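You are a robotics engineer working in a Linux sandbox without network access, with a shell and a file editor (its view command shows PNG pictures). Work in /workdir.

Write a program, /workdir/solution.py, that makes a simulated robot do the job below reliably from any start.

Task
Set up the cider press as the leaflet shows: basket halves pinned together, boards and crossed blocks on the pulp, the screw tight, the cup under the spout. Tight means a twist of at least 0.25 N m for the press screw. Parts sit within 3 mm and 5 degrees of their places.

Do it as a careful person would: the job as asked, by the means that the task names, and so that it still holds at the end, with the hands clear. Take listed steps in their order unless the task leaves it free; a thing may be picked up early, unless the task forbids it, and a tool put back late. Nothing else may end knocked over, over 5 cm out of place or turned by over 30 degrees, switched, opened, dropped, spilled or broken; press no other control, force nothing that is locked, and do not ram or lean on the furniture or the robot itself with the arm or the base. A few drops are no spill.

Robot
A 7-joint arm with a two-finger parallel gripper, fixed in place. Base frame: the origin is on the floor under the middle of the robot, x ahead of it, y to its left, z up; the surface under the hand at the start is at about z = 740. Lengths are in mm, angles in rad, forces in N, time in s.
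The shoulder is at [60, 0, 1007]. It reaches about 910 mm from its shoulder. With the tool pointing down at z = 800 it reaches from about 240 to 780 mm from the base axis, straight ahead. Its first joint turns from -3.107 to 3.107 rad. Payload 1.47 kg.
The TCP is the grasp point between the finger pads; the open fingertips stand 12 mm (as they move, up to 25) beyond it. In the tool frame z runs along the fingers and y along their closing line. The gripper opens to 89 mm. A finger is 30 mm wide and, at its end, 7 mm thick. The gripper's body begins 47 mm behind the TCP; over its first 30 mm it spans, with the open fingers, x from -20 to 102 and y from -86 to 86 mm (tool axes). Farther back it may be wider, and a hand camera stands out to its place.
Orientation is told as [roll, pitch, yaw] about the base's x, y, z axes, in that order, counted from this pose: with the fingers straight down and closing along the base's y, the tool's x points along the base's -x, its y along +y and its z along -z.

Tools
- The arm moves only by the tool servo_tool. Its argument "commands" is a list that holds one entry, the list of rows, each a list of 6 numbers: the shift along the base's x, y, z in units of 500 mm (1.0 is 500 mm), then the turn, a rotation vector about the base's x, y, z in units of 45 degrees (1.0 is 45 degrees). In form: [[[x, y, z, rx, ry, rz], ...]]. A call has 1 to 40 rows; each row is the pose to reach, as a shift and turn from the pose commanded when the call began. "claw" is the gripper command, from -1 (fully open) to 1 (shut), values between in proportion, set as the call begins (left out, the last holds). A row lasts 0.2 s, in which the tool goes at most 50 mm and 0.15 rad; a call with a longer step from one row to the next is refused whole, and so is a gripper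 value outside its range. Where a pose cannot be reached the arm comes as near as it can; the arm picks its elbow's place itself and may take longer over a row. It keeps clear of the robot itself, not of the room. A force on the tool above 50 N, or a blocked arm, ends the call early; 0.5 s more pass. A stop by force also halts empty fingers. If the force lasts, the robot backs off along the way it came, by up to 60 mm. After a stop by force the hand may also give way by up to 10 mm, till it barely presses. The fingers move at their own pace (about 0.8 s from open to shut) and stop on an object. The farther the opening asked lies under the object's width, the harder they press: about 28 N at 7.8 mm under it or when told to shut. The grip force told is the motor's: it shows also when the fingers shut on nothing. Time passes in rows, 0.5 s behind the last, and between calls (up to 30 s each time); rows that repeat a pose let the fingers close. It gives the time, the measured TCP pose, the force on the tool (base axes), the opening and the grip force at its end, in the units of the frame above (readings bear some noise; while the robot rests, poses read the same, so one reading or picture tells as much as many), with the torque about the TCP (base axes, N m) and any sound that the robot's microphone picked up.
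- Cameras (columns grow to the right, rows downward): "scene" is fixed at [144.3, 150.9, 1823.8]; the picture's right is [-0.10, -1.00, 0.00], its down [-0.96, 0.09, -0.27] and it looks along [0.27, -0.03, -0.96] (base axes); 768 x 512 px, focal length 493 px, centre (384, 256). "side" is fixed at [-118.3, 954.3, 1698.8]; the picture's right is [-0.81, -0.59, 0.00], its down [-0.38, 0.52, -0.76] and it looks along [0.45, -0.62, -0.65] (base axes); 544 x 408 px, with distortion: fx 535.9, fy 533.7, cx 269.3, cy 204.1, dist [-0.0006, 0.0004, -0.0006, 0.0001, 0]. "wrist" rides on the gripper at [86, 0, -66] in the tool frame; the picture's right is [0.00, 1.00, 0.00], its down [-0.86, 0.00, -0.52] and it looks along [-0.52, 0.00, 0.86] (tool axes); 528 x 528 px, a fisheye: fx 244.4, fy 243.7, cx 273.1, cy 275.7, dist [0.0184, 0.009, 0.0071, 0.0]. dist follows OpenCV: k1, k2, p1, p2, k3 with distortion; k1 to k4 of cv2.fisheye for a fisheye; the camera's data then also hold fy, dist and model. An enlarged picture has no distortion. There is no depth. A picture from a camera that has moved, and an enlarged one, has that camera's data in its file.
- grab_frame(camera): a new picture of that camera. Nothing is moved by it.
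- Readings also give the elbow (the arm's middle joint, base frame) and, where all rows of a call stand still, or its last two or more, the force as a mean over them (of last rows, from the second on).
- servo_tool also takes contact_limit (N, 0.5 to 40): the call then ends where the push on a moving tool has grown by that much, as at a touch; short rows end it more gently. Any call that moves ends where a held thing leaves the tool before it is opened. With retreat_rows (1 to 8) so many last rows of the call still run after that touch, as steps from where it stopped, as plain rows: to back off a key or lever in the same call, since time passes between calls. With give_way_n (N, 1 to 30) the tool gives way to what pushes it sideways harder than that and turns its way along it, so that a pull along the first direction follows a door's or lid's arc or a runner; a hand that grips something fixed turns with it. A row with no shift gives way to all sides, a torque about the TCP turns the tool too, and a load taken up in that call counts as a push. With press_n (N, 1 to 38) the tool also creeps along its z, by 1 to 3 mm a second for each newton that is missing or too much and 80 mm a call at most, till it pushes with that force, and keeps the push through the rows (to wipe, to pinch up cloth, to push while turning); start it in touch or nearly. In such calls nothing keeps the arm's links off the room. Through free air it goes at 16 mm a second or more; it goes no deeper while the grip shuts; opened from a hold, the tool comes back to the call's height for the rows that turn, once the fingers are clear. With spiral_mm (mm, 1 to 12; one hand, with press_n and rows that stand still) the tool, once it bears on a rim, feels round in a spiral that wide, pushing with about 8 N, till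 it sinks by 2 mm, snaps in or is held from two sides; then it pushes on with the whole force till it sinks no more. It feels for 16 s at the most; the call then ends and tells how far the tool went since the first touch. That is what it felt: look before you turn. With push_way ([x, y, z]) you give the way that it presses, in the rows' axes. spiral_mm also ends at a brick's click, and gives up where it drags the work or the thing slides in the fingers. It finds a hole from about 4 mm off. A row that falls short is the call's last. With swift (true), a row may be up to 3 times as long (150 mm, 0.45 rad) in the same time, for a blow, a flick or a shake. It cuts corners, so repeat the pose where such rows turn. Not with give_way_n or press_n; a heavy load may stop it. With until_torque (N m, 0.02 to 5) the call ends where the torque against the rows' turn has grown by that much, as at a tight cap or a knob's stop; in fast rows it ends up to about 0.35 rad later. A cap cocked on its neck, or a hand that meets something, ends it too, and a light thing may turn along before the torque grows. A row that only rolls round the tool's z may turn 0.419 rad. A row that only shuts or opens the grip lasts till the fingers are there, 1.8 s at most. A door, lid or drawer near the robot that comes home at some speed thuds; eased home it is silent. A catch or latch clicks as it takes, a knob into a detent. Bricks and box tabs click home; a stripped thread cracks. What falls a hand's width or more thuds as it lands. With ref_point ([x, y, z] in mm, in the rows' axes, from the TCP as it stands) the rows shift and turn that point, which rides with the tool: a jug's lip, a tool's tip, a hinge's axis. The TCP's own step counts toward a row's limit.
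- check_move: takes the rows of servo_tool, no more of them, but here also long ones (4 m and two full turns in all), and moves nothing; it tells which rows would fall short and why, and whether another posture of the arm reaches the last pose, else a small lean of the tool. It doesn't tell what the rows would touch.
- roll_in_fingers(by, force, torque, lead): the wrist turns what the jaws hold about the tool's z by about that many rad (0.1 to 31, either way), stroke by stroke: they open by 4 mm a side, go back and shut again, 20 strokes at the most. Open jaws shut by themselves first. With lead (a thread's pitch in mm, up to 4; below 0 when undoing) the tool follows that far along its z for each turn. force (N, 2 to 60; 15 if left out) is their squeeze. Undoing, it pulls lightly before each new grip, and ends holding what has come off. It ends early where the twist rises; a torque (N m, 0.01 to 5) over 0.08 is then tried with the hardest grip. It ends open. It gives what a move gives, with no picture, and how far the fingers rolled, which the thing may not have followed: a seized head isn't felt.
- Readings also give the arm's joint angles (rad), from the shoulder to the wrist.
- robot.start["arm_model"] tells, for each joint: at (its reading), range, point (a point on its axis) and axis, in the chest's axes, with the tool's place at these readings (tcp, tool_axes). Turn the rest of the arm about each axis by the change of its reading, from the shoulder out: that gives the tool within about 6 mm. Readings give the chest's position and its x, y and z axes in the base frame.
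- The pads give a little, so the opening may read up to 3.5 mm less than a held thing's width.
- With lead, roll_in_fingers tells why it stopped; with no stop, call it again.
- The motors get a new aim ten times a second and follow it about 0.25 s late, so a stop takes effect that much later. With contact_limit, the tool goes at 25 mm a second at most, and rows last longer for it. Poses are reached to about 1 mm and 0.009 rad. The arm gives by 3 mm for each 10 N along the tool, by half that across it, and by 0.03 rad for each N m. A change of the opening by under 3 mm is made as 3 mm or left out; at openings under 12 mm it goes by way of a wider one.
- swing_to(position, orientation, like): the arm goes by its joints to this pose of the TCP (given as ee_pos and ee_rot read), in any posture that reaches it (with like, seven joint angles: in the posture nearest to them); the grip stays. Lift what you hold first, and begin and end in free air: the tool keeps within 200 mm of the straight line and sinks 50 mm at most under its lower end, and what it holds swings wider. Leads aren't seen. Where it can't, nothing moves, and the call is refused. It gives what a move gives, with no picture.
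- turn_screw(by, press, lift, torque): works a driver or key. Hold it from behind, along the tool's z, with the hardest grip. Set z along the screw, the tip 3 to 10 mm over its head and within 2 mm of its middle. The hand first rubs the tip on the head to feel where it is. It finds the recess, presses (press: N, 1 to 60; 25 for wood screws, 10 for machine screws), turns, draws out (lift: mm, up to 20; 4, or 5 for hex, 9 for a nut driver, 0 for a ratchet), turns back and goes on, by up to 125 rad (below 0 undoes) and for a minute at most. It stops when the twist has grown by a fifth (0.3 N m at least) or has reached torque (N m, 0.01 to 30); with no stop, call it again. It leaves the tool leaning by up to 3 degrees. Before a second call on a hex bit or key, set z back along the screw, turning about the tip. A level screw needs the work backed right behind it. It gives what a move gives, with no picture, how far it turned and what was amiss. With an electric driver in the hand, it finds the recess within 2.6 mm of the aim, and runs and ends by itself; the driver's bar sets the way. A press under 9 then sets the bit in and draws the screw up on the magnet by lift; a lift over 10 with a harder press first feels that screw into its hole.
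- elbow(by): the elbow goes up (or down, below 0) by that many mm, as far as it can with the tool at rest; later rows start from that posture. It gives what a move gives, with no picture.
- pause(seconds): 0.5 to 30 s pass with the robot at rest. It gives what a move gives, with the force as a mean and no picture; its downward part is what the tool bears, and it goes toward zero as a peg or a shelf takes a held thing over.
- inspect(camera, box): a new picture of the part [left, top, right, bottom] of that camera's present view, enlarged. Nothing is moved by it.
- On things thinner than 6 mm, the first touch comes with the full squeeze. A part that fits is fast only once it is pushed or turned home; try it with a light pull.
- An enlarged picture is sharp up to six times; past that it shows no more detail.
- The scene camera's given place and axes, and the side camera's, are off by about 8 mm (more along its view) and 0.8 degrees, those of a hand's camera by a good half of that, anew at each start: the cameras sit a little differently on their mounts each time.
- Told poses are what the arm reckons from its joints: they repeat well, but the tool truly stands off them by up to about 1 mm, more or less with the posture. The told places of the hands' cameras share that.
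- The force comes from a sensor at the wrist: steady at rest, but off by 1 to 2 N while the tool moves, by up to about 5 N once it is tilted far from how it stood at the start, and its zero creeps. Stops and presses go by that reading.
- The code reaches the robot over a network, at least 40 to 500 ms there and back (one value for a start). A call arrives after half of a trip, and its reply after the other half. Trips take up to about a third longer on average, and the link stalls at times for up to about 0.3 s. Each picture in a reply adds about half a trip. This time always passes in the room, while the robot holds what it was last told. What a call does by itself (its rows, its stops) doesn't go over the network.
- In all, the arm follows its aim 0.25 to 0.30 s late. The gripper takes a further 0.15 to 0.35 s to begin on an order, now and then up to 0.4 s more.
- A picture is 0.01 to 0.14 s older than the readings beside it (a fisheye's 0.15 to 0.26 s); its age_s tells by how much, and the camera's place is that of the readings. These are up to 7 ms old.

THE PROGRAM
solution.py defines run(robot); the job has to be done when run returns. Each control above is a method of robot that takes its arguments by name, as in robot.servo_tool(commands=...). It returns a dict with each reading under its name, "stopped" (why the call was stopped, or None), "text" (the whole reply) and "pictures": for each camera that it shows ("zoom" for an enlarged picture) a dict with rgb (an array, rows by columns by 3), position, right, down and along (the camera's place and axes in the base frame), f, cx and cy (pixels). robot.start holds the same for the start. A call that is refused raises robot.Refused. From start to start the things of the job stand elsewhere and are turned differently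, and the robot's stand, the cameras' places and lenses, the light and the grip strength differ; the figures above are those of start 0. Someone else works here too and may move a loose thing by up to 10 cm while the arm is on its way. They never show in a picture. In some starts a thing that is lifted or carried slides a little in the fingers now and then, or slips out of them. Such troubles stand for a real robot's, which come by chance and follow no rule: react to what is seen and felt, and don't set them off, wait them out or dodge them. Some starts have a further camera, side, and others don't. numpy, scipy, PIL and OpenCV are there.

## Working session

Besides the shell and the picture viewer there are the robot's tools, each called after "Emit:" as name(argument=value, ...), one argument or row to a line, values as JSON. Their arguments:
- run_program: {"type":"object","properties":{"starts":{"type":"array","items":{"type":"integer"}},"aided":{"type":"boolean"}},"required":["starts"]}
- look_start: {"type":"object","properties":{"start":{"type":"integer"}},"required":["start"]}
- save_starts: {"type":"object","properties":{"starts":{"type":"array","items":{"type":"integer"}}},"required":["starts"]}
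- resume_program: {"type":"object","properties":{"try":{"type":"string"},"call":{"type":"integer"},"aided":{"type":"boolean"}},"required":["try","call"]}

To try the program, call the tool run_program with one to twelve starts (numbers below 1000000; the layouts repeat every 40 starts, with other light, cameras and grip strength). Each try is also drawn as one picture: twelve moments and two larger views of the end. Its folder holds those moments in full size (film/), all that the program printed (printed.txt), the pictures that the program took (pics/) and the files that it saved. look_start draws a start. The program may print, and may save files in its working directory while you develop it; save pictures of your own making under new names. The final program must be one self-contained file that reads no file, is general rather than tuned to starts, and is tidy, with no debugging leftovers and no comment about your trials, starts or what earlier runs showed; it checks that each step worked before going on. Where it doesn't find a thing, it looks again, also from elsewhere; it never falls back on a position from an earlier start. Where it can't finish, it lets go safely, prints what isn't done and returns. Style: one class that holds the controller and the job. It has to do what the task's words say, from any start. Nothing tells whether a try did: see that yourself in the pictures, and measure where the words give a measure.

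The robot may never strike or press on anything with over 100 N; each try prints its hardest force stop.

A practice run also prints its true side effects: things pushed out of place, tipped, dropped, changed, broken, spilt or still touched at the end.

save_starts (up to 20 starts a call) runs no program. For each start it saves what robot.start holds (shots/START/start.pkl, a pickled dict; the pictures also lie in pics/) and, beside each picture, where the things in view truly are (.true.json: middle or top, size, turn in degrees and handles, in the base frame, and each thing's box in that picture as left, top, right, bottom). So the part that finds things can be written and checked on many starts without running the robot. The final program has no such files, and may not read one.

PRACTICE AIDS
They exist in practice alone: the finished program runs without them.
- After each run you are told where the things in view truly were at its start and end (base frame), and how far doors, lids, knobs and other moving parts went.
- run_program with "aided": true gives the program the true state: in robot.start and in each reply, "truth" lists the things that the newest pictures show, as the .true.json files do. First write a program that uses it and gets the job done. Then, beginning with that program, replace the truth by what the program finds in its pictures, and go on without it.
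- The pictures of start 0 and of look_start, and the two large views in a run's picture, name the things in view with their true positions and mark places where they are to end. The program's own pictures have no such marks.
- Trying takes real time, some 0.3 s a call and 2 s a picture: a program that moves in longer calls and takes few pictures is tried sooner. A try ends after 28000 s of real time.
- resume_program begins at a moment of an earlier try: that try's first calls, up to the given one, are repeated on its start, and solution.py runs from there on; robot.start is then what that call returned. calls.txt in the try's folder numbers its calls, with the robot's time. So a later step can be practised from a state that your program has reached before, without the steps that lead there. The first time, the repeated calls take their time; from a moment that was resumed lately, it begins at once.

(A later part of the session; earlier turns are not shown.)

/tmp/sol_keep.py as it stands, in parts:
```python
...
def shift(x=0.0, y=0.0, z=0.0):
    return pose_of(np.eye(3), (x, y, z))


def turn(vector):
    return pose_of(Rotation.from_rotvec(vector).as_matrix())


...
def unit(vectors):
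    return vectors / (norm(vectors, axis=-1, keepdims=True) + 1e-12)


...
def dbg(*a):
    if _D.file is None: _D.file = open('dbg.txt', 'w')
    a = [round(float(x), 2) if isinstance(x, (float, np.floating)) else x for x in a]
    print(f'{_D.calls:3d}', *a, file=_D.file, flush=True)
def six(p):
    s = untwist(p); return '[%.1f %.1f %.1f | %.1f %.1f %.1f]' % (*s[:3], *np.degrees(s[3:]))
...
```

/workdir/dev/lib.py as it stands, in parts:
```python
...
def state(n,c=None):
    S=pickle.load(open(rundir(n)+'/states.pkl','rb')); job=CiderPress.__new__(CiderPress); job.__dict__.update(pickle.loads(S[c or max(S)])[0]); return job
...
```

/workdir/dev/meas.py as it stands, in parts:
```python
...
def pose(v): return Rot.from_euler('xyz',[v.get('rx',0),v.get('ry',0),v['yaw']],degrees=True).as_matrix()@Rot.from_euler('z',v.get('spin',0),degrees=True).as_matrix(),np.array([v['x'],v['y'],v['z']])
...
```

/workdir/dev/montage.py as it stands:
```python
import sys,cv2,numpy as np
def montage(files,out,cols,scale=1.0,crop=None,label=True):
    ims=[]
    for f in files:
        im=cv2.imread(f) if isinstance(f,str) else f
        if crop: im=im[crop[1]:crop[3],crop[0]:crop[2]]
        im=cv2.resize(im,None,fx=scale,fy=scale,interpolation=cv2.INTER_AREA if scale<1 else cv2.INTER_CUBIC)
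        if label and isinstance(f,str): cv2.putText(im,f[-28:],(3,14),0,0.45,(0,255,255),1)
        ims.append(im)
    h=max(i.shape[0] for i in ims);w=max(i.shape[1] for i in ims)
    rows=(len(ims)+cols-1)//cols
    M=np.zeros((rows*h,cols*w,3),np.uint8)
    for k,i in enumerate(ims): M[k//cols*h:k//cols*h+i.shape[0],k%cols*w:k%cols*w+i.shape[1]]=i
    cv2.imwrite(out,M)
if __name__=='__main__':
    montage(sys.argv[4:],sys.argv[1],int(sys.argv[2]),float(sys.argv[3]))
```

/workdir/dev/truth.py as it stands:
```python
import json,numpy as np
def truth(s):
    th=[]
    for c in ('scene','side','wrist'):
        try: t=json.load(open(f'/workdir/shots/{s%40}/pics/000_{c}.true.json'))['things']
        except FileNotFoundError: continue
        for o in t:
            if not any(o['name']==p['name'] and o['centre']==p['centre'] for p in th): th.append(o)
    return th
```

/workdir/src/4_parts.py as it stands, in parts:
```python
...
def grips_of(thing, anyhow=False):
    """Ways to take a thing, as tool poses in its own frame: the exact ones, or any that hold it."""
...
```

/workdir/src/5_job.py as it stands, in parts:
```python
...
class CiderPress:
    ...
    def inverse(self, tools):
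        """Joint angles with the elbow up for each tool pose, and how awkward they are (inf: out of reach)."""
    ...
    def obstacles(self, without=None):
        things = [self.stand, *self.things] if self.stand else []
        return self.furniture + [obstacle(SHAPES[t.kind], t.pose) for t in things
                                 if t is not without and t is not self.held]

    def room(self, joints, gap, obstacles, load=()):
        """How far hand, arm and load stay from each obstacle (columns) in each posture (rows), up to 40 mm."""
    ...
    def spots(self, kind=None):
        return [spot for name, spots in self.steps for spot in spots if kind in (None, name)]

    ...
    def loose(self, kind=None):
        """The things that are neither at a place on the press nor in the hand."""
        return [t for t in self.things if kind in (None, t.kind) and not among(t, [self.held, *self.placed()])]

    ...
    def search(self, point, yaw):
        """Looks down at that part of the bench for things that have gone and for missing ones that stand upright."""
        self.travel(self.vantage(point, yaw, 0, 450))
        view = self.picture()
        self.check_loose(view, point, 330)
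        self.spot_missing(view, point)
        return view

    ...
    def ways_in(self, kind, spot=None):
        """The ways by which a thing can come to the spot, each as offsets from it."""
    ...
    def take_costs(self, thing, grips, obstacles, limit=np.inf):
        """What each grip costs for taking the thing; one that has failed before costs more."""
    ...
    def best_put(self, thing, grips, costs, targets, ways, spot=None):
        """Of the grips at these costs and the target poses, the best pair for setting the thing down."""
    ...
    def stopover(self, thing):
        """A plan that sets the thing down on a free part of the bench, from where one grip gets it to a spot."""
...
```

```bash
cd /workdir; cat src/4_parts.py | grep -v '#D$'
```

```text
# ---------------------------------------------------------------- the parts, their grips and their places

def pinches(point, heading, width, floor=None, leans=(0, 15, 30, 45), cost=0.0, plays=(10, 6)):
    """Grips about a point, closing across the heading and leaning about their closing line.

    The fingertips go down to the floor height, or 12 mm past the point where none is given.
    """
    grips = []
    for flip, lean, play in product((0, pi), radians(sorted({*leans, *(-a for a in leans)})), plays):
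        depth = 12 if floor is None else (point[2] - floor - 15 * abs(np.sin(lean))) / np.cos(lean)
        tool = shift(*point) @ turn((heading + flip) * Z) @ turn(lean * Y) @ TOOL_DOWN
        grips.append(Record(tool=tool @ shift(z=depth - fingertip(width)), width=width, opening=width + play,
                            cost=cost + abs(lean) + abs(10 - play) / 5))
    return grips


def grips_around(pose, point, closing, width, cost=0.0):
    """Grips from above and from the sides on one handhold of a thing that lies anyhow."""
    closing = pose[:3, :3] @ closing
    if abs(closing[2]) > 0.9:
        return []
    down, depths = unit(closing[2] * closing - Z), (4.5, 8) if width == 11 else (-2, 3, 9, 15)
    frame = inv(pose) @ pose_of(np.c_[np.cross(closing, down), closing, down], apply(pose, point))
    return [Record(tool=frame @ turn(flip * Z) @ turn(lean * Y) @ shift(aside, 0, depth - fingertip(width)),
                   width=width, opening=min(width + 11, 88.5),
                   cost=cost + abs(lean) / 2 + (15 - depth + abs(aside)) / 8)
            for flip, lean, aside, depth in product((0, pi), radians(range(-63, 64, 9)), (-9, 0, 9), depths)]


def grips_of(thing, anyhow=False):
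    """Ways to take a thing, as tool poses in its own frame: the exact ones, or any that hold it."""
    kind, headings = thing.kind, np.arange(6) * pi / 6
    if anyhow or toppled(thing):
        options = [grips_around(thing.pose, *hold) for hold in HANDHOLDS[kind]]
    elif kind == "basket half":
        options = [pinches(apply(turn(a * Z), [66.8, 0, z]), a + pi / 2, 13, floor, [lean], cost + 0.6 * abs(a), (11, 16))
                   for a in np.arange(-4, 5) * STAVE_PITCH for lean, z, floor, cost in WALL_GRIPS]
    elif kind == "pin":
        options = [pinches([0, 0, 21], heading, width, 15.5, leans, cost + steep)
                   for heading, width, cost in ((pi / 2, 12, 0), (0, 26, 0.5))
                   for leans, steep in (((0, 10, 20), 0), ((30, 40), 2.5))]
    elif kind == "board":
        options = [pinches([30, y, 20], pi / 2, 14, 13.7, cost=abs(y) / 30) for y in (0, -15, 15)]
        options.append(pinches([30, 0, 21], 0, 80, 14.5, cost=2.0, plays=[9]))
    elif kind == "block":
        options = [pinches([0, y, 11], pi / 2, 22, 2.5, cost=abs(y) / 20) for y in (0, -12, 12, -24, 24, -36, 36)]
        options.append(pinches([0, 0, 12], 0, 84, 4, cost=4.5, plays=[5]))
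    elif kind == "disc":
        options = [pinches([0, 0, 14], a, 32, 7.5, (0, 15, 30), plays=[10]) for a in headings]
    elif kind == "cup":
        options = [pinches([0, 0, 40], a, 56, leans=(0, 15, 30), plays=[10]) for a in headings]
        options += [pinches(apply(turn(a * Z), [24, 0, z]), a + pi / 2, 8, floor, [lean], 1.0, [play])
                    for a in np.arange(12) * pi / 6 for lean, z, floor, play in CUP_GRIPS]
    elif upright(thing.pose):
        options = [[grip for grip in pinches([0, 0, 115], a, 54, plays=[14]) if grip.tool[2, 0] < 0.01]
                   for a in headings]
    else:
        level = np.arctan2(*thing.pose[2, 1::-1])
        knob = pinches([0, 0, 114.5], level, 54, leans=range(0, 91, 10), plays=(14, 9))
        options = [[grip for grip in knob if grip.tool[2, 0] < 0.01],
                   pinches([0, 0, 72], level, 11, leans=range(70, 121, 10), plays=[14])]
        options += [grips_around(thing.pose, z * Z, unit(np.cross(thing.pose[2, :3], Z)), 11, 3.0) for z in (45, 70)]
    return [grip for option in options for grip in option]


def upright(pose):
    return pose[2, 2] > 0.95


def toppled(thing):
    return thing.pose[2, 2] < -0.5 if thing.kind == "screw" else not upright(thing.pose)


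def flat_view(tools):
    """The cost of a low camera, from which a thing's place is seen less exactly."""
    return 1.5 * ramp(tools[..., 2, :3] @ CAMERA_MOUNT[:3, 3], 62, 10)


def prong_side(grip):
    """Toward which end of a pin the camera sits in that grip."""
    return np.copysign(1, (grip.tool @ CAMERA_MOUNT)[1, 3])


def place(x, y, z, yaw=0.0):
    return Record(pose=shift(x, y, z) @ turn(yaw * Z), thing=None, tries=0)


def spins(count):
    return [turn(2 * pi * k / count * Z) for k in range(count)]


def among(thing, things):
    return any(thing is other for other in things)


def extent(thing):
    return apply(thing.pose, points_of(SHAPES[thing.kind]))


def inside_of(form):
    """Some points spread through the body of a shape."""
    points = form.corners.min(axis=0) + SCATTER[:, :3] * np.ptp(form.corners, axis=0)
    return points[depth_outside(points, form.solids) < -1][:300]


def clearance(thing, other):
    return depth_outside(extent(thing), obstacle(SHAPES[other.kind], other.pose).solids).min()


def idle_turn(thing, pose):
    """How a screw has turned about its own axis from that pose, which makes no difference to a grip."""
    return turn(untwist(inv(pose) @ thing.pose)[5] * (thing.kind == "screw") * Z)


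def displacement(thing, pose):
    """How far the thing's points lie from where they would be at that pose, at the most."""
    points = points_of(SHAPES[thing.kind])
    if thing.kind == "screw":
        points = points * Z
    return norm(apply(pose, points) - apply(thing.pose, points), axis=1).max()


PARTS = {"rack": 1, "basket half": 2, "board": 2, "disc": 1, "cup": 1, "block": 4, "pin": 2, "screw": 1}
ROUND = ("disc", "cup")
MIDDLES = {kind: points_of(SHAPES[kind]).mean(axis=0) for kind in PARTS}
INSIDES = {kind: inside_of(SHAPES[kind]) for kind in PARTS}
# For each kind: into how many turns it looks the same, and the offsets from its place by which it comes in.
SYMMETRY = {"basket half": 1, "pin": 2, "board": 1, "block": 2, "disc": 12, "screw": 12, "cup": 12, "rack": 2}
WAY_IN = {"basket half": [(0, 0, 128), (0, 0, 22)], "pin": [(0, 0, 52)],
          "board": [(-2, 0, 47), (-2, 0, 39), (-2, 0, 22), (0.4, 0, 14)], "block": [(0, 0, 45), (0, 0, 12)],
          "disc": [(0, 0, 40), (0, 0, 12)], "screw": [(0, 0, 103), (0, 0, 87)],
          "cup": [(24, 0, 70), (24, 0, 4), (0, 0, 4)]}
CUP_FROM_THE_SIDE = [[(0, y, 70), (0, y, 4), (0, 0, 4)] for y in (-55, 55)]
SEARCH = np.array([(0, 0, 0), (0, 0, 0), (1.8, 0, 0), (-1.5, 0, 0), (0.4, 1.4, 0), (0.4, -1.4, 0),
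                   (3.4, 0, 0), (-3, 0, 0), (1, 3, 0), (1, -3, 0)])
# Lean, height, fingertip height and cost of grips whose pads span two staves of the basket, and touch no third.
# In the last two a half hangs askew.
WALL_GRIPS = [(0, 100, 84, 0), (15, 101, 84, 0), (30, 104.5, 84, 0), (40, 108.6, 88, 2), (50, 111.5, 90, 4)]
CUP_GRIPS = [(0, 44, 32, 11), (18, 44, 32, 11), (29, 50, 34, 8)]
# Where a toppled thing can be pinched (point, closing line, width), and the tilt from which it falls upright.
RADIALS = [turn(k * pi / 6 * Z)[:3, 0] for k in range(12)]
STAVES = [turn((k - 4.5) * STAVE_PITCH * Z)[:3, 0] for k in range(10)]
HANDHOLDS = {"basket half": [(67 * r + z * Z, r, 13) for r in STAVES for z in (8, 102)]
             + [(67 * r + 55 * Z, r, 10) for r in STAVES[::9]],
             "pin": [((x, 0, 21), Y, 26) for x in (-0.6, 2)] + [((0, y, 21), X, 12) for y in (-5, 5)],
             "board": [((30, y, 20), X, 14) for y in (-25, 0, 25)] + [((30, y, 6), X, 57) for y in (-14, 14)]
             + [((30, 0, 20), Y, 80)] + [((48 * r + 6 * Z), Z, 12) for r in STAVES[::3]],
             "block": [((0, 0, 10), Y, 84)] + [((0, y, 10), *side) for y in (-32, 0, 32) for side in ((X, 22), (Z, 20))],
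             "disc": [hold for r in RADIALS[:6] for hold in ((3 * Z, r, 83), (13 * Z, r, 32))]
             + [(33 * r + 3 * Z, Z, 6) for r in RADIALS],
             "cup": [(z * Z, r, 55) for r in RADIALS[:6] for z in (12, 26, 40)],
             "screw": [(z * Z, r, 11) for r in RADIALS[:6] for z in (20, 50, 72)]}
TIPPING = {"basket half": 20, "board": 75, "block": 20, "disc": 75, "cup": 40}
LOOKALIKES = {"basket half": [turn(k * STAVE_PITCH * Z) @ flip for k in (-1, 0, 1)
                              for flip in (np.eye(4), shift(z=109.6) @ turn(pi * X))],
              "block": [shift(-10, 0, 10) @ turn(pi / 2 * Y)], "cup": [shift(z=53.5) @ turn(pi * X)],
              "screw": spins(18)[1:3]}
HAND_OUTLINE = hull(np.minimum(hand_shape(10).points, [999, 999, 12])).corners
HAND_BODY = np.array([[*corner, 1] for corner in HAND_OUTLINE if corner[2] < -30])
UPRIGHT_REACH = 645
# The mast on the robot's pedestal, from the first joint, and how far that joint may turn toward it.
MAST = np.array([-160, 165, 0])
LEFTMOST = 1.8
TOLERANCE = 1.8
TIGHT_TIP = 148.5
PIN_LEAN = radians(14)
HALF_LEAN = radians(7.5)
LYING_SCREW = shift(z=6.1) @ turn(radians(78.7) * Y)


def leaflet_steps():
    """The places of the parts in the stand's frame, in the leaflet's order."""
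    return [("basket half", [place(-0.2, 0, 84), place(0.2, 0, 84, pi)]),
            ("pin", [place(0, y, 182, pi / 2) for y in (-83, 83)]),
            ("board", [place(0.4, 0, 159), place(-0.4, 0, 159, pi)]),
            ("block", [place(0, y, 185, pi / 2) for y in (-26, 26)]),
            ("block", [place(x, 0, 205) for x in (-26, 26)]),
            ("disc", [place(0, 0, 225)]),
            ("screw", [place(0, 0, 162)]),
            ("cup", [place(135, 0, 16)])]


def obstacle(form, pose):
    """A shape's solids where it stands, with a ball around them."""
    middle = (form.corners.min(axis=0) + form.corners.max(axis=0)) / 2
    return Record(solids=[planes @ inv(pose) for planes in form.solids], middle=apply(pose, middle),
                  radius=1.1 * norm(form.corners - middle, axis=1).max())


def resting(kind, up):
    """The pose in which a thing lies over the origin on the plane z = 0, with that direction of its own up."""
    pose = turn(-np.arccos(np.clip(up[2], -1, 1)) * Y) @ turn(-np.arctan2(up[1], up[0]) * Z)
    return shift(*-apply(pose, MIDDLES[kind])[:2], -apply(pose, SHAPES[kind].corners)[:, 2].min()) @ pose


def directions(kind):
    """Directions in a thing's frame, spread over all the ways in which it can be tipped."""
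    ups = []
    for tilt in np.linspace(0, pi, 11):
        count = 1 if SYMMETRY[kind] > 2 else max(1, 2 * round(10 * np.sin(tilt) / SYMMETRY[kind]))
        ups += [(turn(2 * pi * k / count / SYMMETRY[kind] * Z) @ turn(tilt * Y))[:3, 2] for k in range(count)]
    return ups


def ways_to_rest(thing):
    """Poses over the origin in which a thing may be let go: as it is to lie, or nearer to that than it is."""
    if thing.kind == "screw":
        return [LYING_SCREW @ turn((pi - np.arctan2(*thing.pose[2, 1::-1])) * Z) @ spin
                for spin in spins(12 if toppled(thing) else 1)]
    if thing.kind == "pin":
        return [resting("pin", up) for up in (X, -X, unit(X + Y), unit(X - Y), unit(Y - X), -unit(X + Y))]
    ups = [up for up in directions(thing.kind) if up[2] > np.cos(radians(TIPPING[thing.kind] * toppled(thing) + 1))]
    arched = thing.kind == "basket half" and thing.pose[2, 0] > -0.5 and toppled(thing)
    if arched or thing.kind in ("basket half", "cup") and thing.pose[2, 2] < -0.5:
        ups.append(-X)
    return [turn(-np.arctan2(up[1], up[0]) * Z).T @ resting(thing.kind, up) @ spin
            for up in ups for spin in spins(SYMMETRY[thing.kind])]


def settled(kind, pose):
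    """The pose, set level and onto the bench where it is nearly so. A block is the same upside down."""
    middle = shift(*MIDDLES[kind])
    if kind == "block" and pose[2, 2] < 0:
        pose = pose @ middle @ turn(pi * Y) @ inv(middle)
    if pose[2, 2] > np.cos(radians(3.5)):
        pose = shift(*apply(pose, MIDDLES[kind])) @ turn(np.arctan2(pose[1, 0], pose[0, 0]) * Z) @ inv(middle)
    lowest = apply(pose, SHAPES[kind].corners)[:, 2].min()
    return shift(z=(BENCH_Z - lowest) * (lowest < BENCH_Z + 2.5)) @ pose


def paced(poses, step):
    """Poses along a chain, at most a step apart, closer together toward both ends."""
    lengths = [max(way / step, angle / min(0.14, step / 150)) for way, angle in map(apart, poses, poses[1:])]
    marks = np.cumsum([0, *lengths]) + 1e-9 * np.arange(len(poses))
    shares = np.linspace(0, 1, int(1.5 * marks[-1]) + 2)[1:]
    at = np.interp(marks[-1] * (shares - np.sin(2 * pi * shares) / (4 * pi)), marks, np.arange(len(poses)))
    first = np.minimum(at.astype(int), len(poses) - 2)
    return [between(poses[k], poses[k + 1], share) for k, share in zip(first, at - first)]
```

```bash
cd /workdir; export OMP_NUM_THREADS=1; cat > /tmp/a.py <<'E'
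import sys; sys.path.insert(0,'/workdir/dev')
from lib import *
job=state('32_107',320)
for t in job.things: print(t.kind, six(t.pose))
print('stand',six(job.stand.pose))
b=job.loose('board')[0]
grips=grips_of(b); c=job.take_costs(b,grips,job.obstacles())
print([(six(g.tool),round(x,1)) for g,x in zip(grips,c) if np.isfinite(x)])
spot=[s for s in job.spots('board') if not s.thing]
print(six(spot[0].pose))
# which grips are OK at the target
T=job.stand.pose@spot[0].pose
for g in grips:
    p=job.best_put(b,[g],np.zeros(1),[T],job.ways_in('board',spot[0])[0],spot[0])
    if np.isfinite(p.cost): print('put ok',six(g.tool),round(p.cost,1))
t0=time.time(); p=job.stopover(b); print(p.cost,time.time()-t0)
E
python3 /tmp/a.py | cut -c1-900
```

```text
basket half [458.5 521.3 824.0 | 0.0 0.0 -129.4]
board [459.8 520.1 899.0 | 0.0 0.0 -128.9]
block [200.0 719.3 740.0 | 0.0 0.0 -180.0]
block [67.0 627.6 740.0 | -0.0 0.0 7.4]
block [165.5 558.5 740.0 | 0.0 -0.0 32.0]
rack [460.7 228.9 740.0 | 0.0 0.0 134.1]
basket half [459.2 521.2 824.0 | -0.0 -0.0 50.7]
board [743.4 243.0 740.0 | -0.0 0.0 166.2]
disc [574.3 304.7 740.0 | 0.0 0.0 0.0]
pin [394.6 573.2 922.0 | 0.0 -0.0 -39.7]
pin [523.6 467.8 922.0 | 0.0 -0.0 -41.6]
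screw [538.0 137.4 744.8 | 22.9 74.6 -7.3]
cup [323.1 630.5 740.0 | 0.0 0.0 0.0]
block [700.8 400.0 740.0 | -0.0 -0.0 135.1]
stand [460.0 520.4 740.0 | 0.0 0.0 -129.1]
[('[30.0 -0.0 38.6 | -127.3 127.3 0.0]', np.float64(1.7)), ('[30.0 -0.0 38.6 | -127.3 127.3 0.0]', np.float64(2.6)), ('[30.0 0.0 38.6 | 127.3 127.3 -0.0]', np.float64(1.8)), ('[30.0 0.0 38.6 | 127.3 127.3 -0.0]', np.float64(2.6)), ('[30.0 -15.0 38.6 | -127.3 127.3 0.0]', np.float64(2.5)), ('[30.0 -15.0 38.6 | -127.3 127.3 0.0]', np.float64(3.4)), ('[30.0 -15.0 38.6 | 127.3 127.3 -0.0]', np.float64(2.5)), ('[30.0 -15.0 38.6 | 127.3 127.3 -0.0]', np.float64(3.4)), ('[30.0 15.0 38.6 | -127.3 127.3 0.0]', np.float64(2.2)), ('[30.0 15.0 38.6 | -127.3 127.3 0.0]', np.float64(3.1)), ('[30.0 15.0 38.6 | 127.3 127.3 -0.0]', np.float64(2.3)), ('[30.0 15.0 38.6 | 127.3 127.3 -0.0]', np.float64(3.1)), ('[33.3 0.0 33.2 | -0.0 -165.0 -0.0]', np.float64(3.0)), ('[38.2 0.0 35.3 | -0.0 -150.0 -0.0]', np.float64(3.2)), ('[45.0 0.0 36.0 | -0.0 -135.0 -0.0]', np.float64(3.8)), ('[38.2 -0.0 35.3 | -173.9 0.0
[-0.4 0.0 159.0 | 0.0 0.0 180.0]
inf 3.2703351974487305
```

```bash
cd /workdir; export OMP_NUM_THREADS=1; cat > /tmp/a.py <<'E'
import sys; sys.path.insert(0,'/workdir/dev')
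from lib import *
job=state('32_107',320)
b=job.loose('board')[0]
grips=grips_of(b)
spot=[s for s in job.spots('board') if not s.thing]
T=job.stand.pose@spot[0].pose
ways=job.ways_in('board',spot[0])[0]
obs=job.obstacles(b)
for tilt in (0,1.5,3):
  out=unit((T[:3,3]-job.base)*[1,1,0])
  Tt=shift(*T[:3,3])@turn(radians(tilt)*np.cross(out,Z))@shift(*-T[:3,3])@T
  for g in grips[:40]:
    if g.cost>0.1: continue
    path=[shift(*w)@Tt@g.tool for w in [0*Z,45*Z,*ways[:2]]]
    j,s=job.inverse(path)
    print(tilt,six(g.tool),s,j[:,3],j[:,6],job.room(j,g.opening-3,obs).min())
E
python3 /tmp/a.py | cut -c1-300; ls -d runs/*start27 runs/*start67 runs/*start107 2>/dev/null
```

```text
0 [30.0 -0.0 38.6 | -127.3 127.3 0.0] [0.25  inf  inf  inf] [0.8  0.62 0.62 0.62] [1.6 1.6 1.6 1.6] 4.28631591796875
0 [30.0 0.0 38.6 | 127.3 127.3 -0.0] [0.26  inf  inf  inf] [0.8  0.62 0.62 0.62] [-1.55 -1.55 -1.54 -1.54] 3.228759765625
1.5 [30.0 -0.0 38.6 | -127.3 127.3 0.0] [0.06 0.64 0.55 0.38] [0.9  0.68 0.7  0.76] [1.6 1.6 1.6 1.6] 7.23516845703125
1.5 [30.0 0.0 38.6 | 127.3 127.3 -0.0] [0.06 0.65 0.56 0.38] [0.9  0.68 0.7  0.75] [-1.55 -1.55 -1.54 -1.54] 7.23516845703125
3 [30.0 -0.0 38.6 | -127.3 127.3 0.0] [0.   0.21 0.18 0.11] [0.99 0.81 0.83 0.87] [1.6 1.6 1.6 1.6] 8.20703125
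3 [30.0 0.0 38.6 | 127.3 127.3 -0.0] [0.   0.22 0.18 0.11] [0.99 0.81 0.83 0.87] [-1.55 -1.55 -1.54 -1.54] 8.20703125
runs/024_start27
runs/025_start67
runs/032_start107
```

```bash
cd /workdir; python3 - <<'E'
import glob,re
good=[];bad=[]
for f in sorted(glob.glob('runs/0[23]*/dbg.txt')):
    for l in open(f):
        m=re.search(r'identify (.*?) (\d) \[.*?\] ([\d.]+) (\d+) .*E\((\S+) (\S+) (\S+)\)',l)
        if m:
            e=max(abs(float(m[i])) for i in (5,6,7)); r=(m[1],float(m[3]),int(m[4]),f[5:17].rstrip('/db'))
            (good if e<6 else bad).append(r)
print('good',sorted(good)); print('bad',sorted(b for b in bad if b[1]>0.52))
E
grep -n "def novelties" -A32 src/3_vision.py
```

```text
good [('basket half', 0.63, 2044, '027_start53'), ('basket half', 0.72, 1674, '023_start11'), ('basket half', 0.76, 1486, '032_start87'), ('basket half', 0.77, 1966, '032_start87'), ('basket half', 0.78, 1812, '024_start32'), ('basket half', 0.8, 2099, '030_start60'), ('basket half', 0.82, 1850, '030_start60'), ('basket half', 0.82, 1879, '032_start87'), ('basket half', 0.85, 1840, '025_start47'), ('basket half', 0.86, 1906, '025_start47'), ('basket half', 0.86, 1978, '030_start60'), ('block', 0.82, 432, '024_start14'), ('block', 0.92, 412, '025_start65'), ('block', 0.96, 440, '023_start11'), ('board', 0.87, 973, '024_start25'), ('board', 0.91, 922, '032_start116'), ('board', 0.94, 967, '025_start65'), ('disc', 0.91, 872, '023_start11'), ('disc', 0.94, 891, '024_start39'), ('pin', 0.56, 526, '025_start72'), ('pin', 0.68, 603, '032_start87'), ('pin', 0.77, 574, '023_start7'), ('screw', 0.52, 727, '025_start67'), ('screw', 0.68, 729, '032_start138'), ('screw', 0.69, 714, '031_start70'), ('screw', 0.7, 734, '030_start66'), ('screw', 0.71, 726, '023_start11')]
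bad [('basket half', 0.59, 1768, '023_start11'), ('basket half', 0.65, 1266, '032_start87'), ('block', 0.54, 264, '031_start76'), ('block', 0.54, 273, '031_start76'), ('block', 0.61, 374, '031_start76'), ('block', 0.64, 62, '025_start52'), ('board', 0.54, 380, '032_start107'), ('board', 0.6, 376, '032_start107'), ('board', 0.61, 254, '032_start107'), ('screw', 0.57, 70, '025_start67')]
220:def novelties(view, earlier, explained):
221-    """Points on the bench around which the view has edges that an earlier edge map from the same place lacks."""
222-    fresh = ramp(edge_map(view) - 1.2 * maximum_filter(earlier, 3), 0.08, 0.35)
223-    fresh *= cv2.erode(uncovered(view, explained), np.ones((7, 7)))
224-    steps = np.arange(-650, 650, 2.5)
225-    ground = np.dstack([*np.meshgrid(steps, steps), np.zeros((len(steps),) * 2)]) + [*view.pose[:2, 3], BENCH_Z + 8]
226-    pixels = project(view, ground)
227-    merit = cv2.GaussianBlur(sample(fresh, pixels) * in_picture(view, pixels), (0, 0), 9)
228-    peaks = (merit == maximum_filter(merit, 35)) & (merit > 0.02)
229-    dbg("   novel", np.sort(merit[peaks])[::-1][:6] * 100, *np.rint(ground[peaks][np.argsort(-merit[peaks])][:4, :2]))  #D
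230-    return ground[peaks][np.argsort(-merit[peaks])]
231-
232-
233-def sightings(form, view, middle, half, yaws=(0, 2 * pi), cell=2.5, count=6):
234-    """Poses on the bench, in a square about the middle, where the shape's top matches the picture."""
235-    above = np.array([0, 0, 1e5])
236-    edges = outline_of(form, above)
237-    edges = edges[(np.abs(edges[:, 5]) < 0.7) & ~hidden(edges[:, :3] + [0, 0, 0.2], above, form.solids)]
238-    tops = np.lexsort((-edges[:, 2], *np.rint(edges[:, :2]).T))
239-    edges = edges[tops[np.r_[True, np.diff(np.rint(edges[tops, :2]), axis=0).any(axis=1)]]]
240-    edges = edges[np.random.default_rng(0).permutation(len(edges))[:110]]
241-    skin = form.skin[~hidden(form.skin[:, :3], above, form.solids)]
242-    radius = norm(np.vstack([edges[:, :2], skin[:, :2]]), axis=1).max()
243-    border, size = int(radius / cell) + 2, 2 * int(half / cell) + 1
244-    steps = cell * (np.arange(size + 2 * border) - border - size // 2)
245-    ground = np.dstack(np.meshgrid(middle[0] + steps, middle[1] + steps))
246-    pixel = norm(view.pose[:3, 3] - [*middle[:2], BENCH_Z]) / view.focal[0]
247-    free = uncovered(view)
248-
249-    @lru_cache(maxsize=None)
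250-    def layer(z):
251-        pixels = project(view, np.dstack([ground, np.full(ground.shape[:2], BENCH_Z + z)]))
252-        shown = (in_picture(view, pixels) * sample(free, pixels)).astype(np.float32)
```

```bash
cd /workdir; for s in 87 92 138 112 116 117 110 79 80; do echo "== $s"; grep "SETBACK\|SLIP\|HARD\|NUDGE\|TEXT" runs/032_start$s/dbg.txt | cut -c1-130; done
```

```text
== 87
 70    SLIP at [ 842. -260.  942.] gap 0.0
 70 SETBACK the basket half has slipped out
155 SETBACK the basket half did not go down into its place
177 SETBACK something has been moved near the basket half
231 SETBACK the basket half is not in its place
265 SETBACK no grip was found for the basket half
385    SLIP at [ 581. -131.  975.] gap 0.0
385    TEXT heard: thud
385 SETBACK the pin has slipped out
464 SETBACK the board is not where it was
== 92
== 138
 40 SETBACK no free way for the arm
365    SLIP at [ 373. -205.  810.] gap 0.0
365 SETBACK the screw has slipped out
== 112
 51 SETBACK the press is not where it was
200 grip board [30.0 -0.0 38.6 | 0.0 -0.0 90.0] 24 2.42 to [-0.4 0.0 159.0 | 0.0 0.0 180.0] NUDGE 1.8
== 116
101 SETBACK something has been moved near the basket half
275 grip board [30.0 -0.0 38.6 | 0.0 -0.0 90.0] 24 2.43 to [-0.4 0.0 159.0 | 0.0 0.0 180.0] NUDGE 1.8
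306    SLIP at [418. 384. 805.] gap 0.0
306 SETBACK the board has slipped out
332    SLIP at [416. 379. 817.] gap 0.0
332 SETBACK the board has slipped out
595 grip cup [0.0 24.0 56.7 | 0.0 -0.0 180.0] 19 2.36 to [135.0 0.0 16.0 | 0.0 0.0 0.0] NUDGE 3.1
== 117
 45    HARD hardest press of base, trunk or arm so far: 48 N stopped in row 12: the arm was blocked (forearm on something outside)
 45 SETBACK the arm was stopped on its way
346 SETBACK something has been moved near the screw
== 110
 84 grip basket half [66.8 0.0 108.9 | -0.0 -0.0 -90.0] 24 1.0 to [-0.2 0.0 84.0 | 0.0 0.0 0.0] NUDGE 1.9
189 grip board [30.0 -0.0 38.6 | 0.0 -0.0 90.0] 24 2.41 to [0.4 0.0 159.0 | 0.0 0.0 0.0] NUDGE 1.9
== 79
== 80
221 grip board [30.0 -0.0 38.6 | 0.0 -0.0 90.0] 24 2.97 to [-0.4 0.0 159.0 | 0.0 0.0 180.0] NUDGE 3.7
243 grip board [30.0 -0.0 38.6 | 0.0 -0.0 90.0] 24 2.79 to [-0.4 0.0 159.0 | 0.0 0.0 180.0] NUDGE 2.4
363 grip block [0.0 -6.8 30.5 | -11.8 11.8 89.4] 32 2.85 to [-26.0 0.0 205.0 | 0.0 0.0 0.0] NUDGE 1.9
392 SETBACK the disc is not where it was
517 grip cup [0.0 24.0 56.7 | 0.0 -0.0 180.0] 19 2.82 to [135.0 0.0 16.0 | 0.0 0.0 0.0] NUDGE 3.2
```

```bash
cd /workdir; echo "== 117"; awk '$1>=28 && $1<=56' runs/032_start117/dbg.txt | cut -c1-170; sed -n '40,47p' runs/032_start117/calls.txt | cut -c1-200; echo "== 138"; awk '$1>=28 && $1<=56' runs/032_start138/dbg.txt | cut -c1-170;  echo "== 112"; awk '$1>=30 && $1<=66' runs/032_start112/dbg.txt | cut -c1-170
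```

```text
== 117
 31    cand pin [0.91 1.   0.79 0.   1.  ] 127 E(-0.5 0.8 -0.0) z40.0
 31    cand pin [0.87 1.   0.87 0.21 1.  ] 137 E(-0.8 0.4 0.0) z40.0
 31 missing []
 31 CHECKPOINT
 31 grip screw [-10.8 -14.9 39.9 | 82.3 42.1 -102.9] 22 8.17 to [480.0 -201.5 746.1 | -75.9 24.6 30.0] 
 33    ELBOW 169 [ 0.41 -0.71 -0.92  2.61 -0.62  1.1   0.72] want [-0.58 -0.43  0.    2.64  0.    0.93  0.2 ]
 36    doubt pin 0.92 0.0 158 [0.8 0.3 -0.0 | -0.0 0.0 -0.1] E(-0.5 0.8 -0.0) z40.0
 38    track screw 0.86 0.64 166 [0.9 1.5 1.9 | 0.9 -0.3 -2.9]
 40    track screw 0.89 0.67 158 [-0.4 -0.2 0.0 | -0.1 0.2 0.7]
 43    track screw 0.77 0.56 144 [-0.1 -2.1 0.1 | -0.8 0.4 -0.7]
 43    bias 12.0 E(-0.1 -0.8 -0.3) z4.4 
 44    ELBOW 129 [ 0.53 -0.47 -1.22  2.75 -0.73  0.69  0.73] want [-0.58 -0.2   0.    2.8   0.    0.52  0.2 ]
 44    route 1 -25
 45    HARD hardest press of base, trunk or arm so far: 48 N stopped in row 12: the arm was blocked (forearm on something outside); the commanded pose is now the measured
 45    ELBOW 173 [ 0.55 -0.69 -0.99  2.53 -0.64  1.12  0.25] want [-0.54 -0.37  0.    2.57 -0.01  0.93 -0.28]
 45    stop stopped in row 12: the arm was blocked (forearm on of 18 [-40.3 -13.4 4.9 | -0.3 -0.3 33.9] [ 0.  -0.2 -1.6]
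 45 SETBACK the arm was stopped on its way
 46    swing [ 1.07 -0.31 -0.94 -0.04 -0.61  0.19  0.52] 175.5 screw
 49    held 0.78 0.44 147 [-0.3 -0.1 -0.3 | 0.1 -0.4 -0.0] 12.0 T(0.4 0.9 0.4) M(-0.4 -0.1 -0.1) tilt 78/78
 51    held 0.77 0.43 147 [-0.3 -0.1 -0.4 | 0.1 -0.6 0.0] 12.0 T(-0.3 0.2 -0.0) M(-0.4 -0.1 -0.2) tilt 78/78
 52    stop stopped in row 29: the force on the tool changed b of 29 [-0.3 0.3 -0.2 | 0.3 -0.0 0.0] [ 0.5 -0.5 -0.7]
 53    held 0.74 0.54 147 [0.1 -0.1 -0.2 | 0.1 -0.1 0.0] 12.0 T(0.2 -0.1 0.4) M(0.0 -0.1 -0.1) tilt 79/78
 53    short -0.6 [ 0.5 -0.5 -0.7] E(-0.3 -0.7 0.1) z3.8
 56 missing []
40 99.3 s inspect
41 102.2 s servo_tool
42 104.6 s servo_tool
43 104.9 s inspect
44 107.9 s servo_tool
45 112.9 s servo_tool
46 114.9 s servo_tool
47 117.2 s swing_to
== 138
 32    cand basket half [0.73 1.   0.71 0.85 1.  ] 534 E(0.1 1.1 -0.0) z-0.0
 34    cand pin [0.88 1.   0.73 0.39 1.  ] 134 E(0.7 -0.1 0.0) z40.0
 34    cand pin [0.85 1.   0.8  0.08 1.  ] 127 E(0.8 0.6 0.0) z40.0
 34 missing []
 34 CHECKPOINT
 34 grip screw [-17.7 10.2 80.9 | -11.1 -41.5 -28.6] 22 10.5 to [500.0 -221.4 746.1 | -41.9 84.6 103.2] 
 36    swing [ 0.38 -0.05 -0.35 -0.04 -0.53  0.15  0.38] 99.52 None
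 40    doubt screw 0.74 0.84 240 [1.0 0.4 0.2 | 0.1 -0.5 -9.9] E(0.6 0.7 0.7) z6.5
 40 SETBACK no free way for the arm
 42 missing []
 44    press 0.8 393 [-0.1 -0.5 0.0 | -0.0 -0.0 0.3]
 46    press 0.88 393 [0.1 -0.0 0.0 | 0.0 0.0 0.0]
 46 CHECKPOINT
 46 grip block [0.0 17.2 30.5 | -11.8 11.8 89.4] 32 4.31 to [480.0 -140.0 740.0 | 0.0 0.0 -45.0] 
 51    track block 0.9 1.0 70 [0.3 -0.1 -0.0 | -0.0 -0.0 -0.3]
 53    track block 0.99 1.0 76 [0.1 0.7 0.0 | -0.0 0.0 -0.1]
 56    track block 0.93 0.86 76 [-0.7 -0.7 -0.0 | 0.0 -0.0 -0.6]
 56    bias 22.1 E(0.3 0.1 -0.0) z-0.0 
== 112
 32    cand rack [0.72 1.   0.78 0.49 1.  ] 117 E(0.1 1.2 -0.0) z-0.0
 36    cand pin [0.82 1.   0.77 0.25 1.  ] 157 E(-0.2 -0.3 -0.0) z40.0
 36    cand pin [0.79 1.   0.97 0.   1.  ] 147 E(0.5 0.7 -0.0) z40.0
 36 missing []
 36 CHECKPOINT
 36 grip basket half [62.8 -23.1 111.9 | 14.1 10.3 -107.0] 24 1.2 to [-0.2 0.0 84.0 | 0.0 0.0 0.0] 
 42    track basket half 0.87 0.73 298 [-0.0 0.4 -0.0 | -0.0 0.0 -0.1]
 44    track basket half 0.82 0.65 287 [-0.0 0.2 -0.0 | -0.0 -0.0 -0.1]
 47    track basket half 0.78 0.65 279 [0.5 0.6 -0.0 | -0.0 0.0 -0.5]
 47    bias 13.2 E(1.0 0.8 -0.0) z-0.0 
 50    held 0.83 0.78 272 [0.0 0.0 0.2 | 0.4 -0.4 0.1] 13.2 T(-0.1 0.1 -0.7) M(-0.3 -0.4 -0.0) tilt 1/1
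 51    press 0.11 351 [2.9 2.4 -0.0 | -0.0 -0.0 -3.3]
 51 SETBACK the press is not where it was
 54    held 0.83 0.67 272 [0.1 0.0 -0.1 | 0.0 -0.0 0.0] 13.2 T(0.7 -0.1 0.0) M(-0.2 -0.4 -0.1) tilt 0/0
 56    held 0.83 0.67 272 [0.1 0.0 -0.1 | 0.0 -0.0 0.0] 13.2 T(-0.1 -0.2 0.1) M(-0.2 -0.4 -0.1) tilt 0/0
 58    held 0.85 0.69 272 [0.1 0.1 -0.1 | 0.2 -0.1 0.1] 13.2 T(0.2 0.5 -0.1) M(-0.2 -0.6 -0.2) tilt 1/0
 58    short 0.9 [1.1 0.4 1.9] E(0.0 0.5 -0.2) z0.9
 61 missing []
 62    swing [-0.28 -0.02  0.24 -0.    0.23  0.02 -0.17] 46.41 None
 64    press 0.11 386 [1.4 -1.6 0.0 | -0.0 -0.0 -1.5]
 66    press 0.93 390 [0.0 -0.0 0.0 | -0.0 0.0 -0.0]
 66 CHECKPOINT
 66 grip basket half [66.8 -2.9 111.9 | 11.8 11.8 -89.4] 24 1.2 to [-0.2 0.0 84.0 | 0.0 0.0 0.0] 
```

```bash
cd /workdir; awk '$1>=50 && $1<=345' runs/032_start87/dbg.txt | grep -v "cand\|swing\|CHECK\|track\|press " | cut -c1-160 | head -90
```

```text
 51    held 0.8 0.74 213 [-0.1 -0.2 -0.0 | -0.6 -0.2 -0.4] 14.1 T(-0.5 -0.8 -0.3) M(-0.0 0.5 -0.4) tilt 0/1
 53    held 0.8 0.74 219 [-0.0 -0.0 -0.1 | -0.0 0.0 -0.0] 14.1 T(-0.3 -1.2 -0.1) M(-0.0 0.5 -0.6) tilt 1/0
 55    held 0.79 0.76 227 [-0.1 -0.1 -0.0 | -0.1 0.1 -0.0] 14.1 T(-0.0 -1.3 -0.3) M(-0.1 0.5 -0.5) tilt 0/0
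 55    short 0.1 [-1.5  0.   0.8] E(-0.3 -0.6 0.1) z0.1
 58 grip basket half [58.4 33.1 116.7 | 19.1 36.9 -52.4] 24 3.8 to [-0.2 0.0 84.0 | 0.0 0.0 0.0] 
 68    bias 14.1 E(-0.3 -1.4 -0.0) z-0.0 
 70    SLIP at [ 842. -260.  942.] gap 0.0
 70 SETBACK the basket half has slipped out
 76    doubt pin 0.83 0.43 97 [1.1 0.2 -0.0 | -0.0 -0.0 4.7] E(-0.6 0.6 -0.0) z40.0
 78    doubt screw 0.81 0.87 193 [0.8 1.2 0.3 | 0.3 -0.6 -0.7] E(-1.1 -0.1 0.2) z22.8
 79    novel [76.08 11.48  9.7   5.94  5.9   4.87] [ 752. -267.] [1172. -387.] [1167. -497.] [  5. -12.]
 90    identify basket half 4 [ 753. -268.    6.] 0.77 1966 [837.8 -235.3 812.5 | 111.2 38.8 -116.1] E(-0.1 -0.3 -0.5) z72.5
 90 missing []
 94 grip basket half [12.5 -69.3 117.9 | 13.2 -52.8 26.1] 24 6.36 to [0.2 0.0 84.0 | 0.0 0.0 180.0] 
104    bias 12.9 E(-2.4 8.1 -5.7) z68.3 
109    held 0.59 0.9 397 [-0.1 -0.1 -0.4 | -0.3 0.4 0.3] 12.9 T(1.4 0.7 0.5) M(0.2 0.4 -0.8) tilt 1/0
112    held 0.49 0.83 397 [-0.1 0.0 -0.5 | -0.1 -1.2 0.1] 12.9 T(0.9 1.0 0.1) M(-1.6 0.6 -1.0) tilt 1/1
113    stop stopped in row 7: the force on the tool changed by of 21 [-16.5 0.4 -12.9 | 0.3 -0.1 0.1] [-1.6  0.1  0.6]
114    held 0.44 0.87 402 [2.6 0.1 2.2 | -0.3 0.1 -0.8] 12.3 T(4.2 1.6 2.9) M(1.8 1.0 0.9) tilt 1/0
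114    short 17.2 [-1.6  0.1  0.6] E(7.8 -7.1 1.4) z101.2
118    stop stopped in row 19: the force on the tool changed b of 19 [-1.3 -2.1 -1.2 | -0.1 0.1 0.4] [-1.4 -1.8  3.2]
118    tipped [0.7 -1.1 1.4 | 0.3 0.3 -0.2]
119    held 0.4 0.8 424 [0.3 -0.4 -0.3 | -2.0 -2.0 1.5] 12.3 T(0.1 4.5 1.5) M(-1.9 3.8 -0.6) tilt 3/3
119    short 5.9 [-1.4 -1.8  3.2] E(7.6 -7.4 1.0) z89.9
123    tipped [3.0 -0.0 1.7 | 0.4 0.0 -0.0]
124    held 0.44 0.84 432 [0.4 -0.4 0.1 | -1.8 -1.4 1.9] 12.9 T(-3.4 7.5 -0.9) M(-5.1 6.3 -1.7) tilt 3/3
124    short 5.4 [-1.7 -2.2  5.9] E(8.5 -7.5 0.3) z89.5
128    stop stopped in row 17: the force on the tool changed b of 19 [-3.1 -0.9 -1.2 | -0.3 -0.4 0.6] [0.2 0.1 2.9]
128    tipped [-0.6 2.0 3.2 | 0.8 -0.0 -0.2]
129    held 0.44 0.83 442 [0.9 -0.4 -0.2 | -1.4 -2.7 0.3] 12.9 T(-6.8 8.5 -1.1) M(-8.0 7.7 -2.6) tilt 4/4
129    short 5.7 [0.2 0.1 2.9] E(7.4 -7.6 0.8) z89.7
131    stop None of 11 [-2.3 -3.0 -4.8 | 0.2 -0.0 0.0] [-2.1  0.5  5.1]
133    stop stopped in row 11: the force on the tool changed b of 19 [-8.4 -5.1 4.2 | -1.4 2.3 0.6] [-3.4 -0.8  5.1]
133    tipped [4.5 2.6 3.7 | 0.1 2.8 0.2]
134    held 0.38 0.87 435 [0.9 -0.8 0.1 | -2.4 -1.4 -0.3] 12.9 T(-7.4 11.7 -3.5) M(-8.7 10.1 -4.7) tilt 4/3
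134    short 6.2 [-3.4 -0.8  5.1] E(8.1 -8.2 0.5) z90.3
135    stop None of 8 [1.4 2.5 4.0 | 0.2 -0.3 0.2] [-2.7  2.8 -0.8]
136    stop stopped in row 14: the force on the tool changed b of 14 [-4.4 -0.6 -4.5 | -0.0 -0.3 -0.2] [-2.5  1.2  1.3]
136    tipped [-0.5 -1.6 16.4 | 0.0 7.2 0.2]
137    held 0.45 0.88 465 [1.0 0.8 1.1 | 2.7 -0.5 -0.4] 12.3 T(-6.9 8.4 1.0) M(-8.0 7.3 -1.0) tilt 5/6
137    short 12.6 [-2.5  1.2  1.3] E(7.0 -8.4 0.7) z96.6
139    stop stopped in row 11: the force on the tool changed b of 13 [-3.6 -0.2 -4.7 | 0.1 -0.2 0.2] [-2.3  0.3  2.6]
139    tipped [3.4 0.6 15.7 | 0.1 7.3 -0.2]
140    held 0.47 0.86 468 [0.1 0.8 0.5 | 2.4 0.6 -1.4] 12.0 T(-4.9 5.0 4.4) M(-5.7 4.6 1.5) tilt 6/7
140    short 12.4 [-2.3  0.3  2.6] E(6.1 -8.0 0.8) z96.4
144    stop stopped in row 15: the force on the tool changed b of 19 [-4.9 -2.5 -0.2 | -0.1 0.1 0.4] [-1.7 -0.9  2.8]
144    tipped [-0.7 0.5 3.2 | 0.3 0.3 -0.2]
145    held 0.45 0.84 466 [0.1 -0.7 -0.7 | -2.3 -1.1 0.1] 12.0 T(-6.7 7.9 2.8) M(-7.3 7.1 -1.1) tilt 4/2
145    short 6.8 [-1.7 -0.9  2.8] E(5.6 -8.8 1.6) z90.8
149    stop stopped in row 12: the force on the tool changed b of 19 [-7.2 -5.5 1.2 | -0.6 1.5 0.5] [-2.3 -2.1  4.8]
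149    tipped [5.9 3.2 4.2 | -0.0 1.7 -0.1]
150    held 0.4 0.91 454 [1.5 -0.9 1.2 | -3.5 -0.6 -0.6] 12.0 T(-5.0 12.7 -1.8) M(-6.0 10.8 -3.2) tilt 4/3
150    short 6.0 [-2.3 -2.1  4.8] E(7.7 -8.9 0.3) z90.1
151    stop None of 9 [1.5 3.1 3.5 | 0.2 -0.2 0.1] [-2.7  2.5 -1. ]
152    stop None of 15 [-4.3 -0.9 -4.5 | -0.2 -0.3 -0.1] [-3.8  3.7  4.7]
153    stop stopped in row 6: the force on the tool changed by of 7 [-3.1 0.9 -5.2 | -0.2 -0.5 -0.1] [-3.1  1.4  1.3]
154    stop stopped in row 7: the force on the tool changed by of 20 [-18.6 -7.2 0.1 | -2.7 4.5 1.0] [-3.9  2.1  4.5]
154    tipped [4.7 -2.4 15.1 | 0.4 5.3 0.3]
155    held 0.48 0.9 455 [-0.6 0.2 0.3 | 0.6 2.2 -1.0] 11.7 T(-2.5 11.3 -0.1) M(-2.8 9.9 -2.8) tilt 5/7
155    short 14.7 [-3.9  2.1  4.5] E(5.9 -9.4 0.8) z98.8
155 SETBACK the basket half did not go down into its place
156    stop None of 5 [1.5 1.1 4.4 | 0.1 -0.1 0.1] [-2.5  2.7 -0.6]
159    held 0.26 0.86 439 [-5.5 0.8 7.2 | 2.5 2.6 0.2] 10.8 T(1.3 3.5 8.2) M(-5.0 7.4 5.9) tilt 84/88
161    held 0.28 0.84 455 [-4.8 0.8 6.3 | 2.6 0.5 -0.9] 10.8 T(1.9 3.7 8.7) M(-6.0 7.0 5.8) tilt 84/86
163    held 0.44 0.89 453 [5.2 1.6 -6.9 | 4.8 -0.2 -0.2] 10.8 T(5.7 4.9 6.2) M(2.4 4.8 -5.2) tilt 88/85
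163    short 2.6 [-3.3 -0.7  2.4] E(-12.4 3.9 1.5) z70.9
166 missing []
170 grip basket half [18.9 -65.9 118.5 | 10.2 -40.5 26.9] 24 5.56 to [0.2 0.0 84.0 | 0.0 0.0 180.0] 
177    doubt basket half 0.41 0.9 502 [-0.3 3.0 -8.0 | -3.9 -0.1 -7.6] E(-13.0 8.6 -0.7) z68.3
177 SETBACK something has been moved near the basket half
186    doubt screw 0.75 0.95 246 [0.8 -2.5 -0.3 | -0.1 0.3 -18.0] E(1.6 1.0 -0.4) z21.6
197    identify basket half 4 [ 838. -231.    6.] 0.82 1879 [845.3 -234.1 814.1 | 109.3 41.0 -114.6] E(-0.5 -0.3 1.2) z74.1
197 missing []
201 grip basket half [14.9 -68.0 121.1 | 58.5 14.7 -141.7] 24 6.46 to [0.2 0.0 84.0 | 0.0 0.0 180.0] 
209    doubt basket half 0.87 0.96 670 [-2.5 0.1 -1.0 | 0.0 0.1 0.2] E(-0.5 -0.3 -1.1) z71.8
216    bias 12.9 E(6.5 8.3 -3.9) z70.6 
220    held 0.43 0.96 366 [-1.8 -0.1 2.3 | -0.3 -0.9 -0.7] 12.9 T(-5.6 1.3 1.5) M(-3.8 0.5 2.4) tilt 2/1
223    held 0.43 0.96 357 [-0.0 0.2 -0.1 | 0.8 0.8 0.8] 12.9 T(-3.4 -0.3 0.7) M(-1.8 -0.8 1.7) tilt 5/1
225    held 0.41 0.96 356 [-1.5 0.2 1.0 | 1.0 1.7 1.2] 12.9 T(-0.5 -0.8 0.2) M(0.5 -2.5 2.1) tilt 6/3
225    short 0.7 [-1.1  1.9  1.8] E(4.8 -0.1 -10.9) z84.7
231    review basket half 0.28 438 [-0.3 -1.1 -0.0 | -0.0 0.0 2.4] E(1.0 2.9 -3.0) z84.0
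231 SETBACK the basket half is not in its place
242    again basket half 0.17 0.37 0.39 E(3.9 -2.2 -3.1) z83.9
242    novel [37.2  29.2   9.5   9.26  8.82  8.45] [736. -61.] [703. 156.] [1196.  494.] [1173. -369.]
252    identify basket half 4 [736. -62.   6.] 0.28 920 [654.5 23.7 817.2 | -44.5 63.0 -58.9] E(-3.6 -71.6 -61.6) z77.2
252    identify basket half 4 [732. -55.  30.] 0.3 903 [648.6 23.7 832.5 | -44.1 62.8 -56.4] E(-8.3 -69.9 -47.2) z92.5
252    identify basket half 4 [723. -40.  88.] 0.28 1305 [624.7 23.9 905.5 | -66.4 47.7 -85.4] E(-38.2 -69.8 49.1) z165.5
252    identify basket half 4 [711. -19. 165.] 0.27 1255 [737.5 2.8 981.8 | 53.1 -103.0 -114.7] E(-41.1 -38.0 90.3) z241.8
261    identify basket half 4 [704. 157.   6.] 0.33 963 [656.4 113.6 856.9 | 98.6 44.9 25.7] E(4.6 42.3 -44.9) z116.9
261    identify basket half 4 [702. 151.  30.] 0.32 939 [729.4 30.5 840.0 | -75.2 -13.5 56.0] E(1.8 36.4 -39.8) z100.0
```

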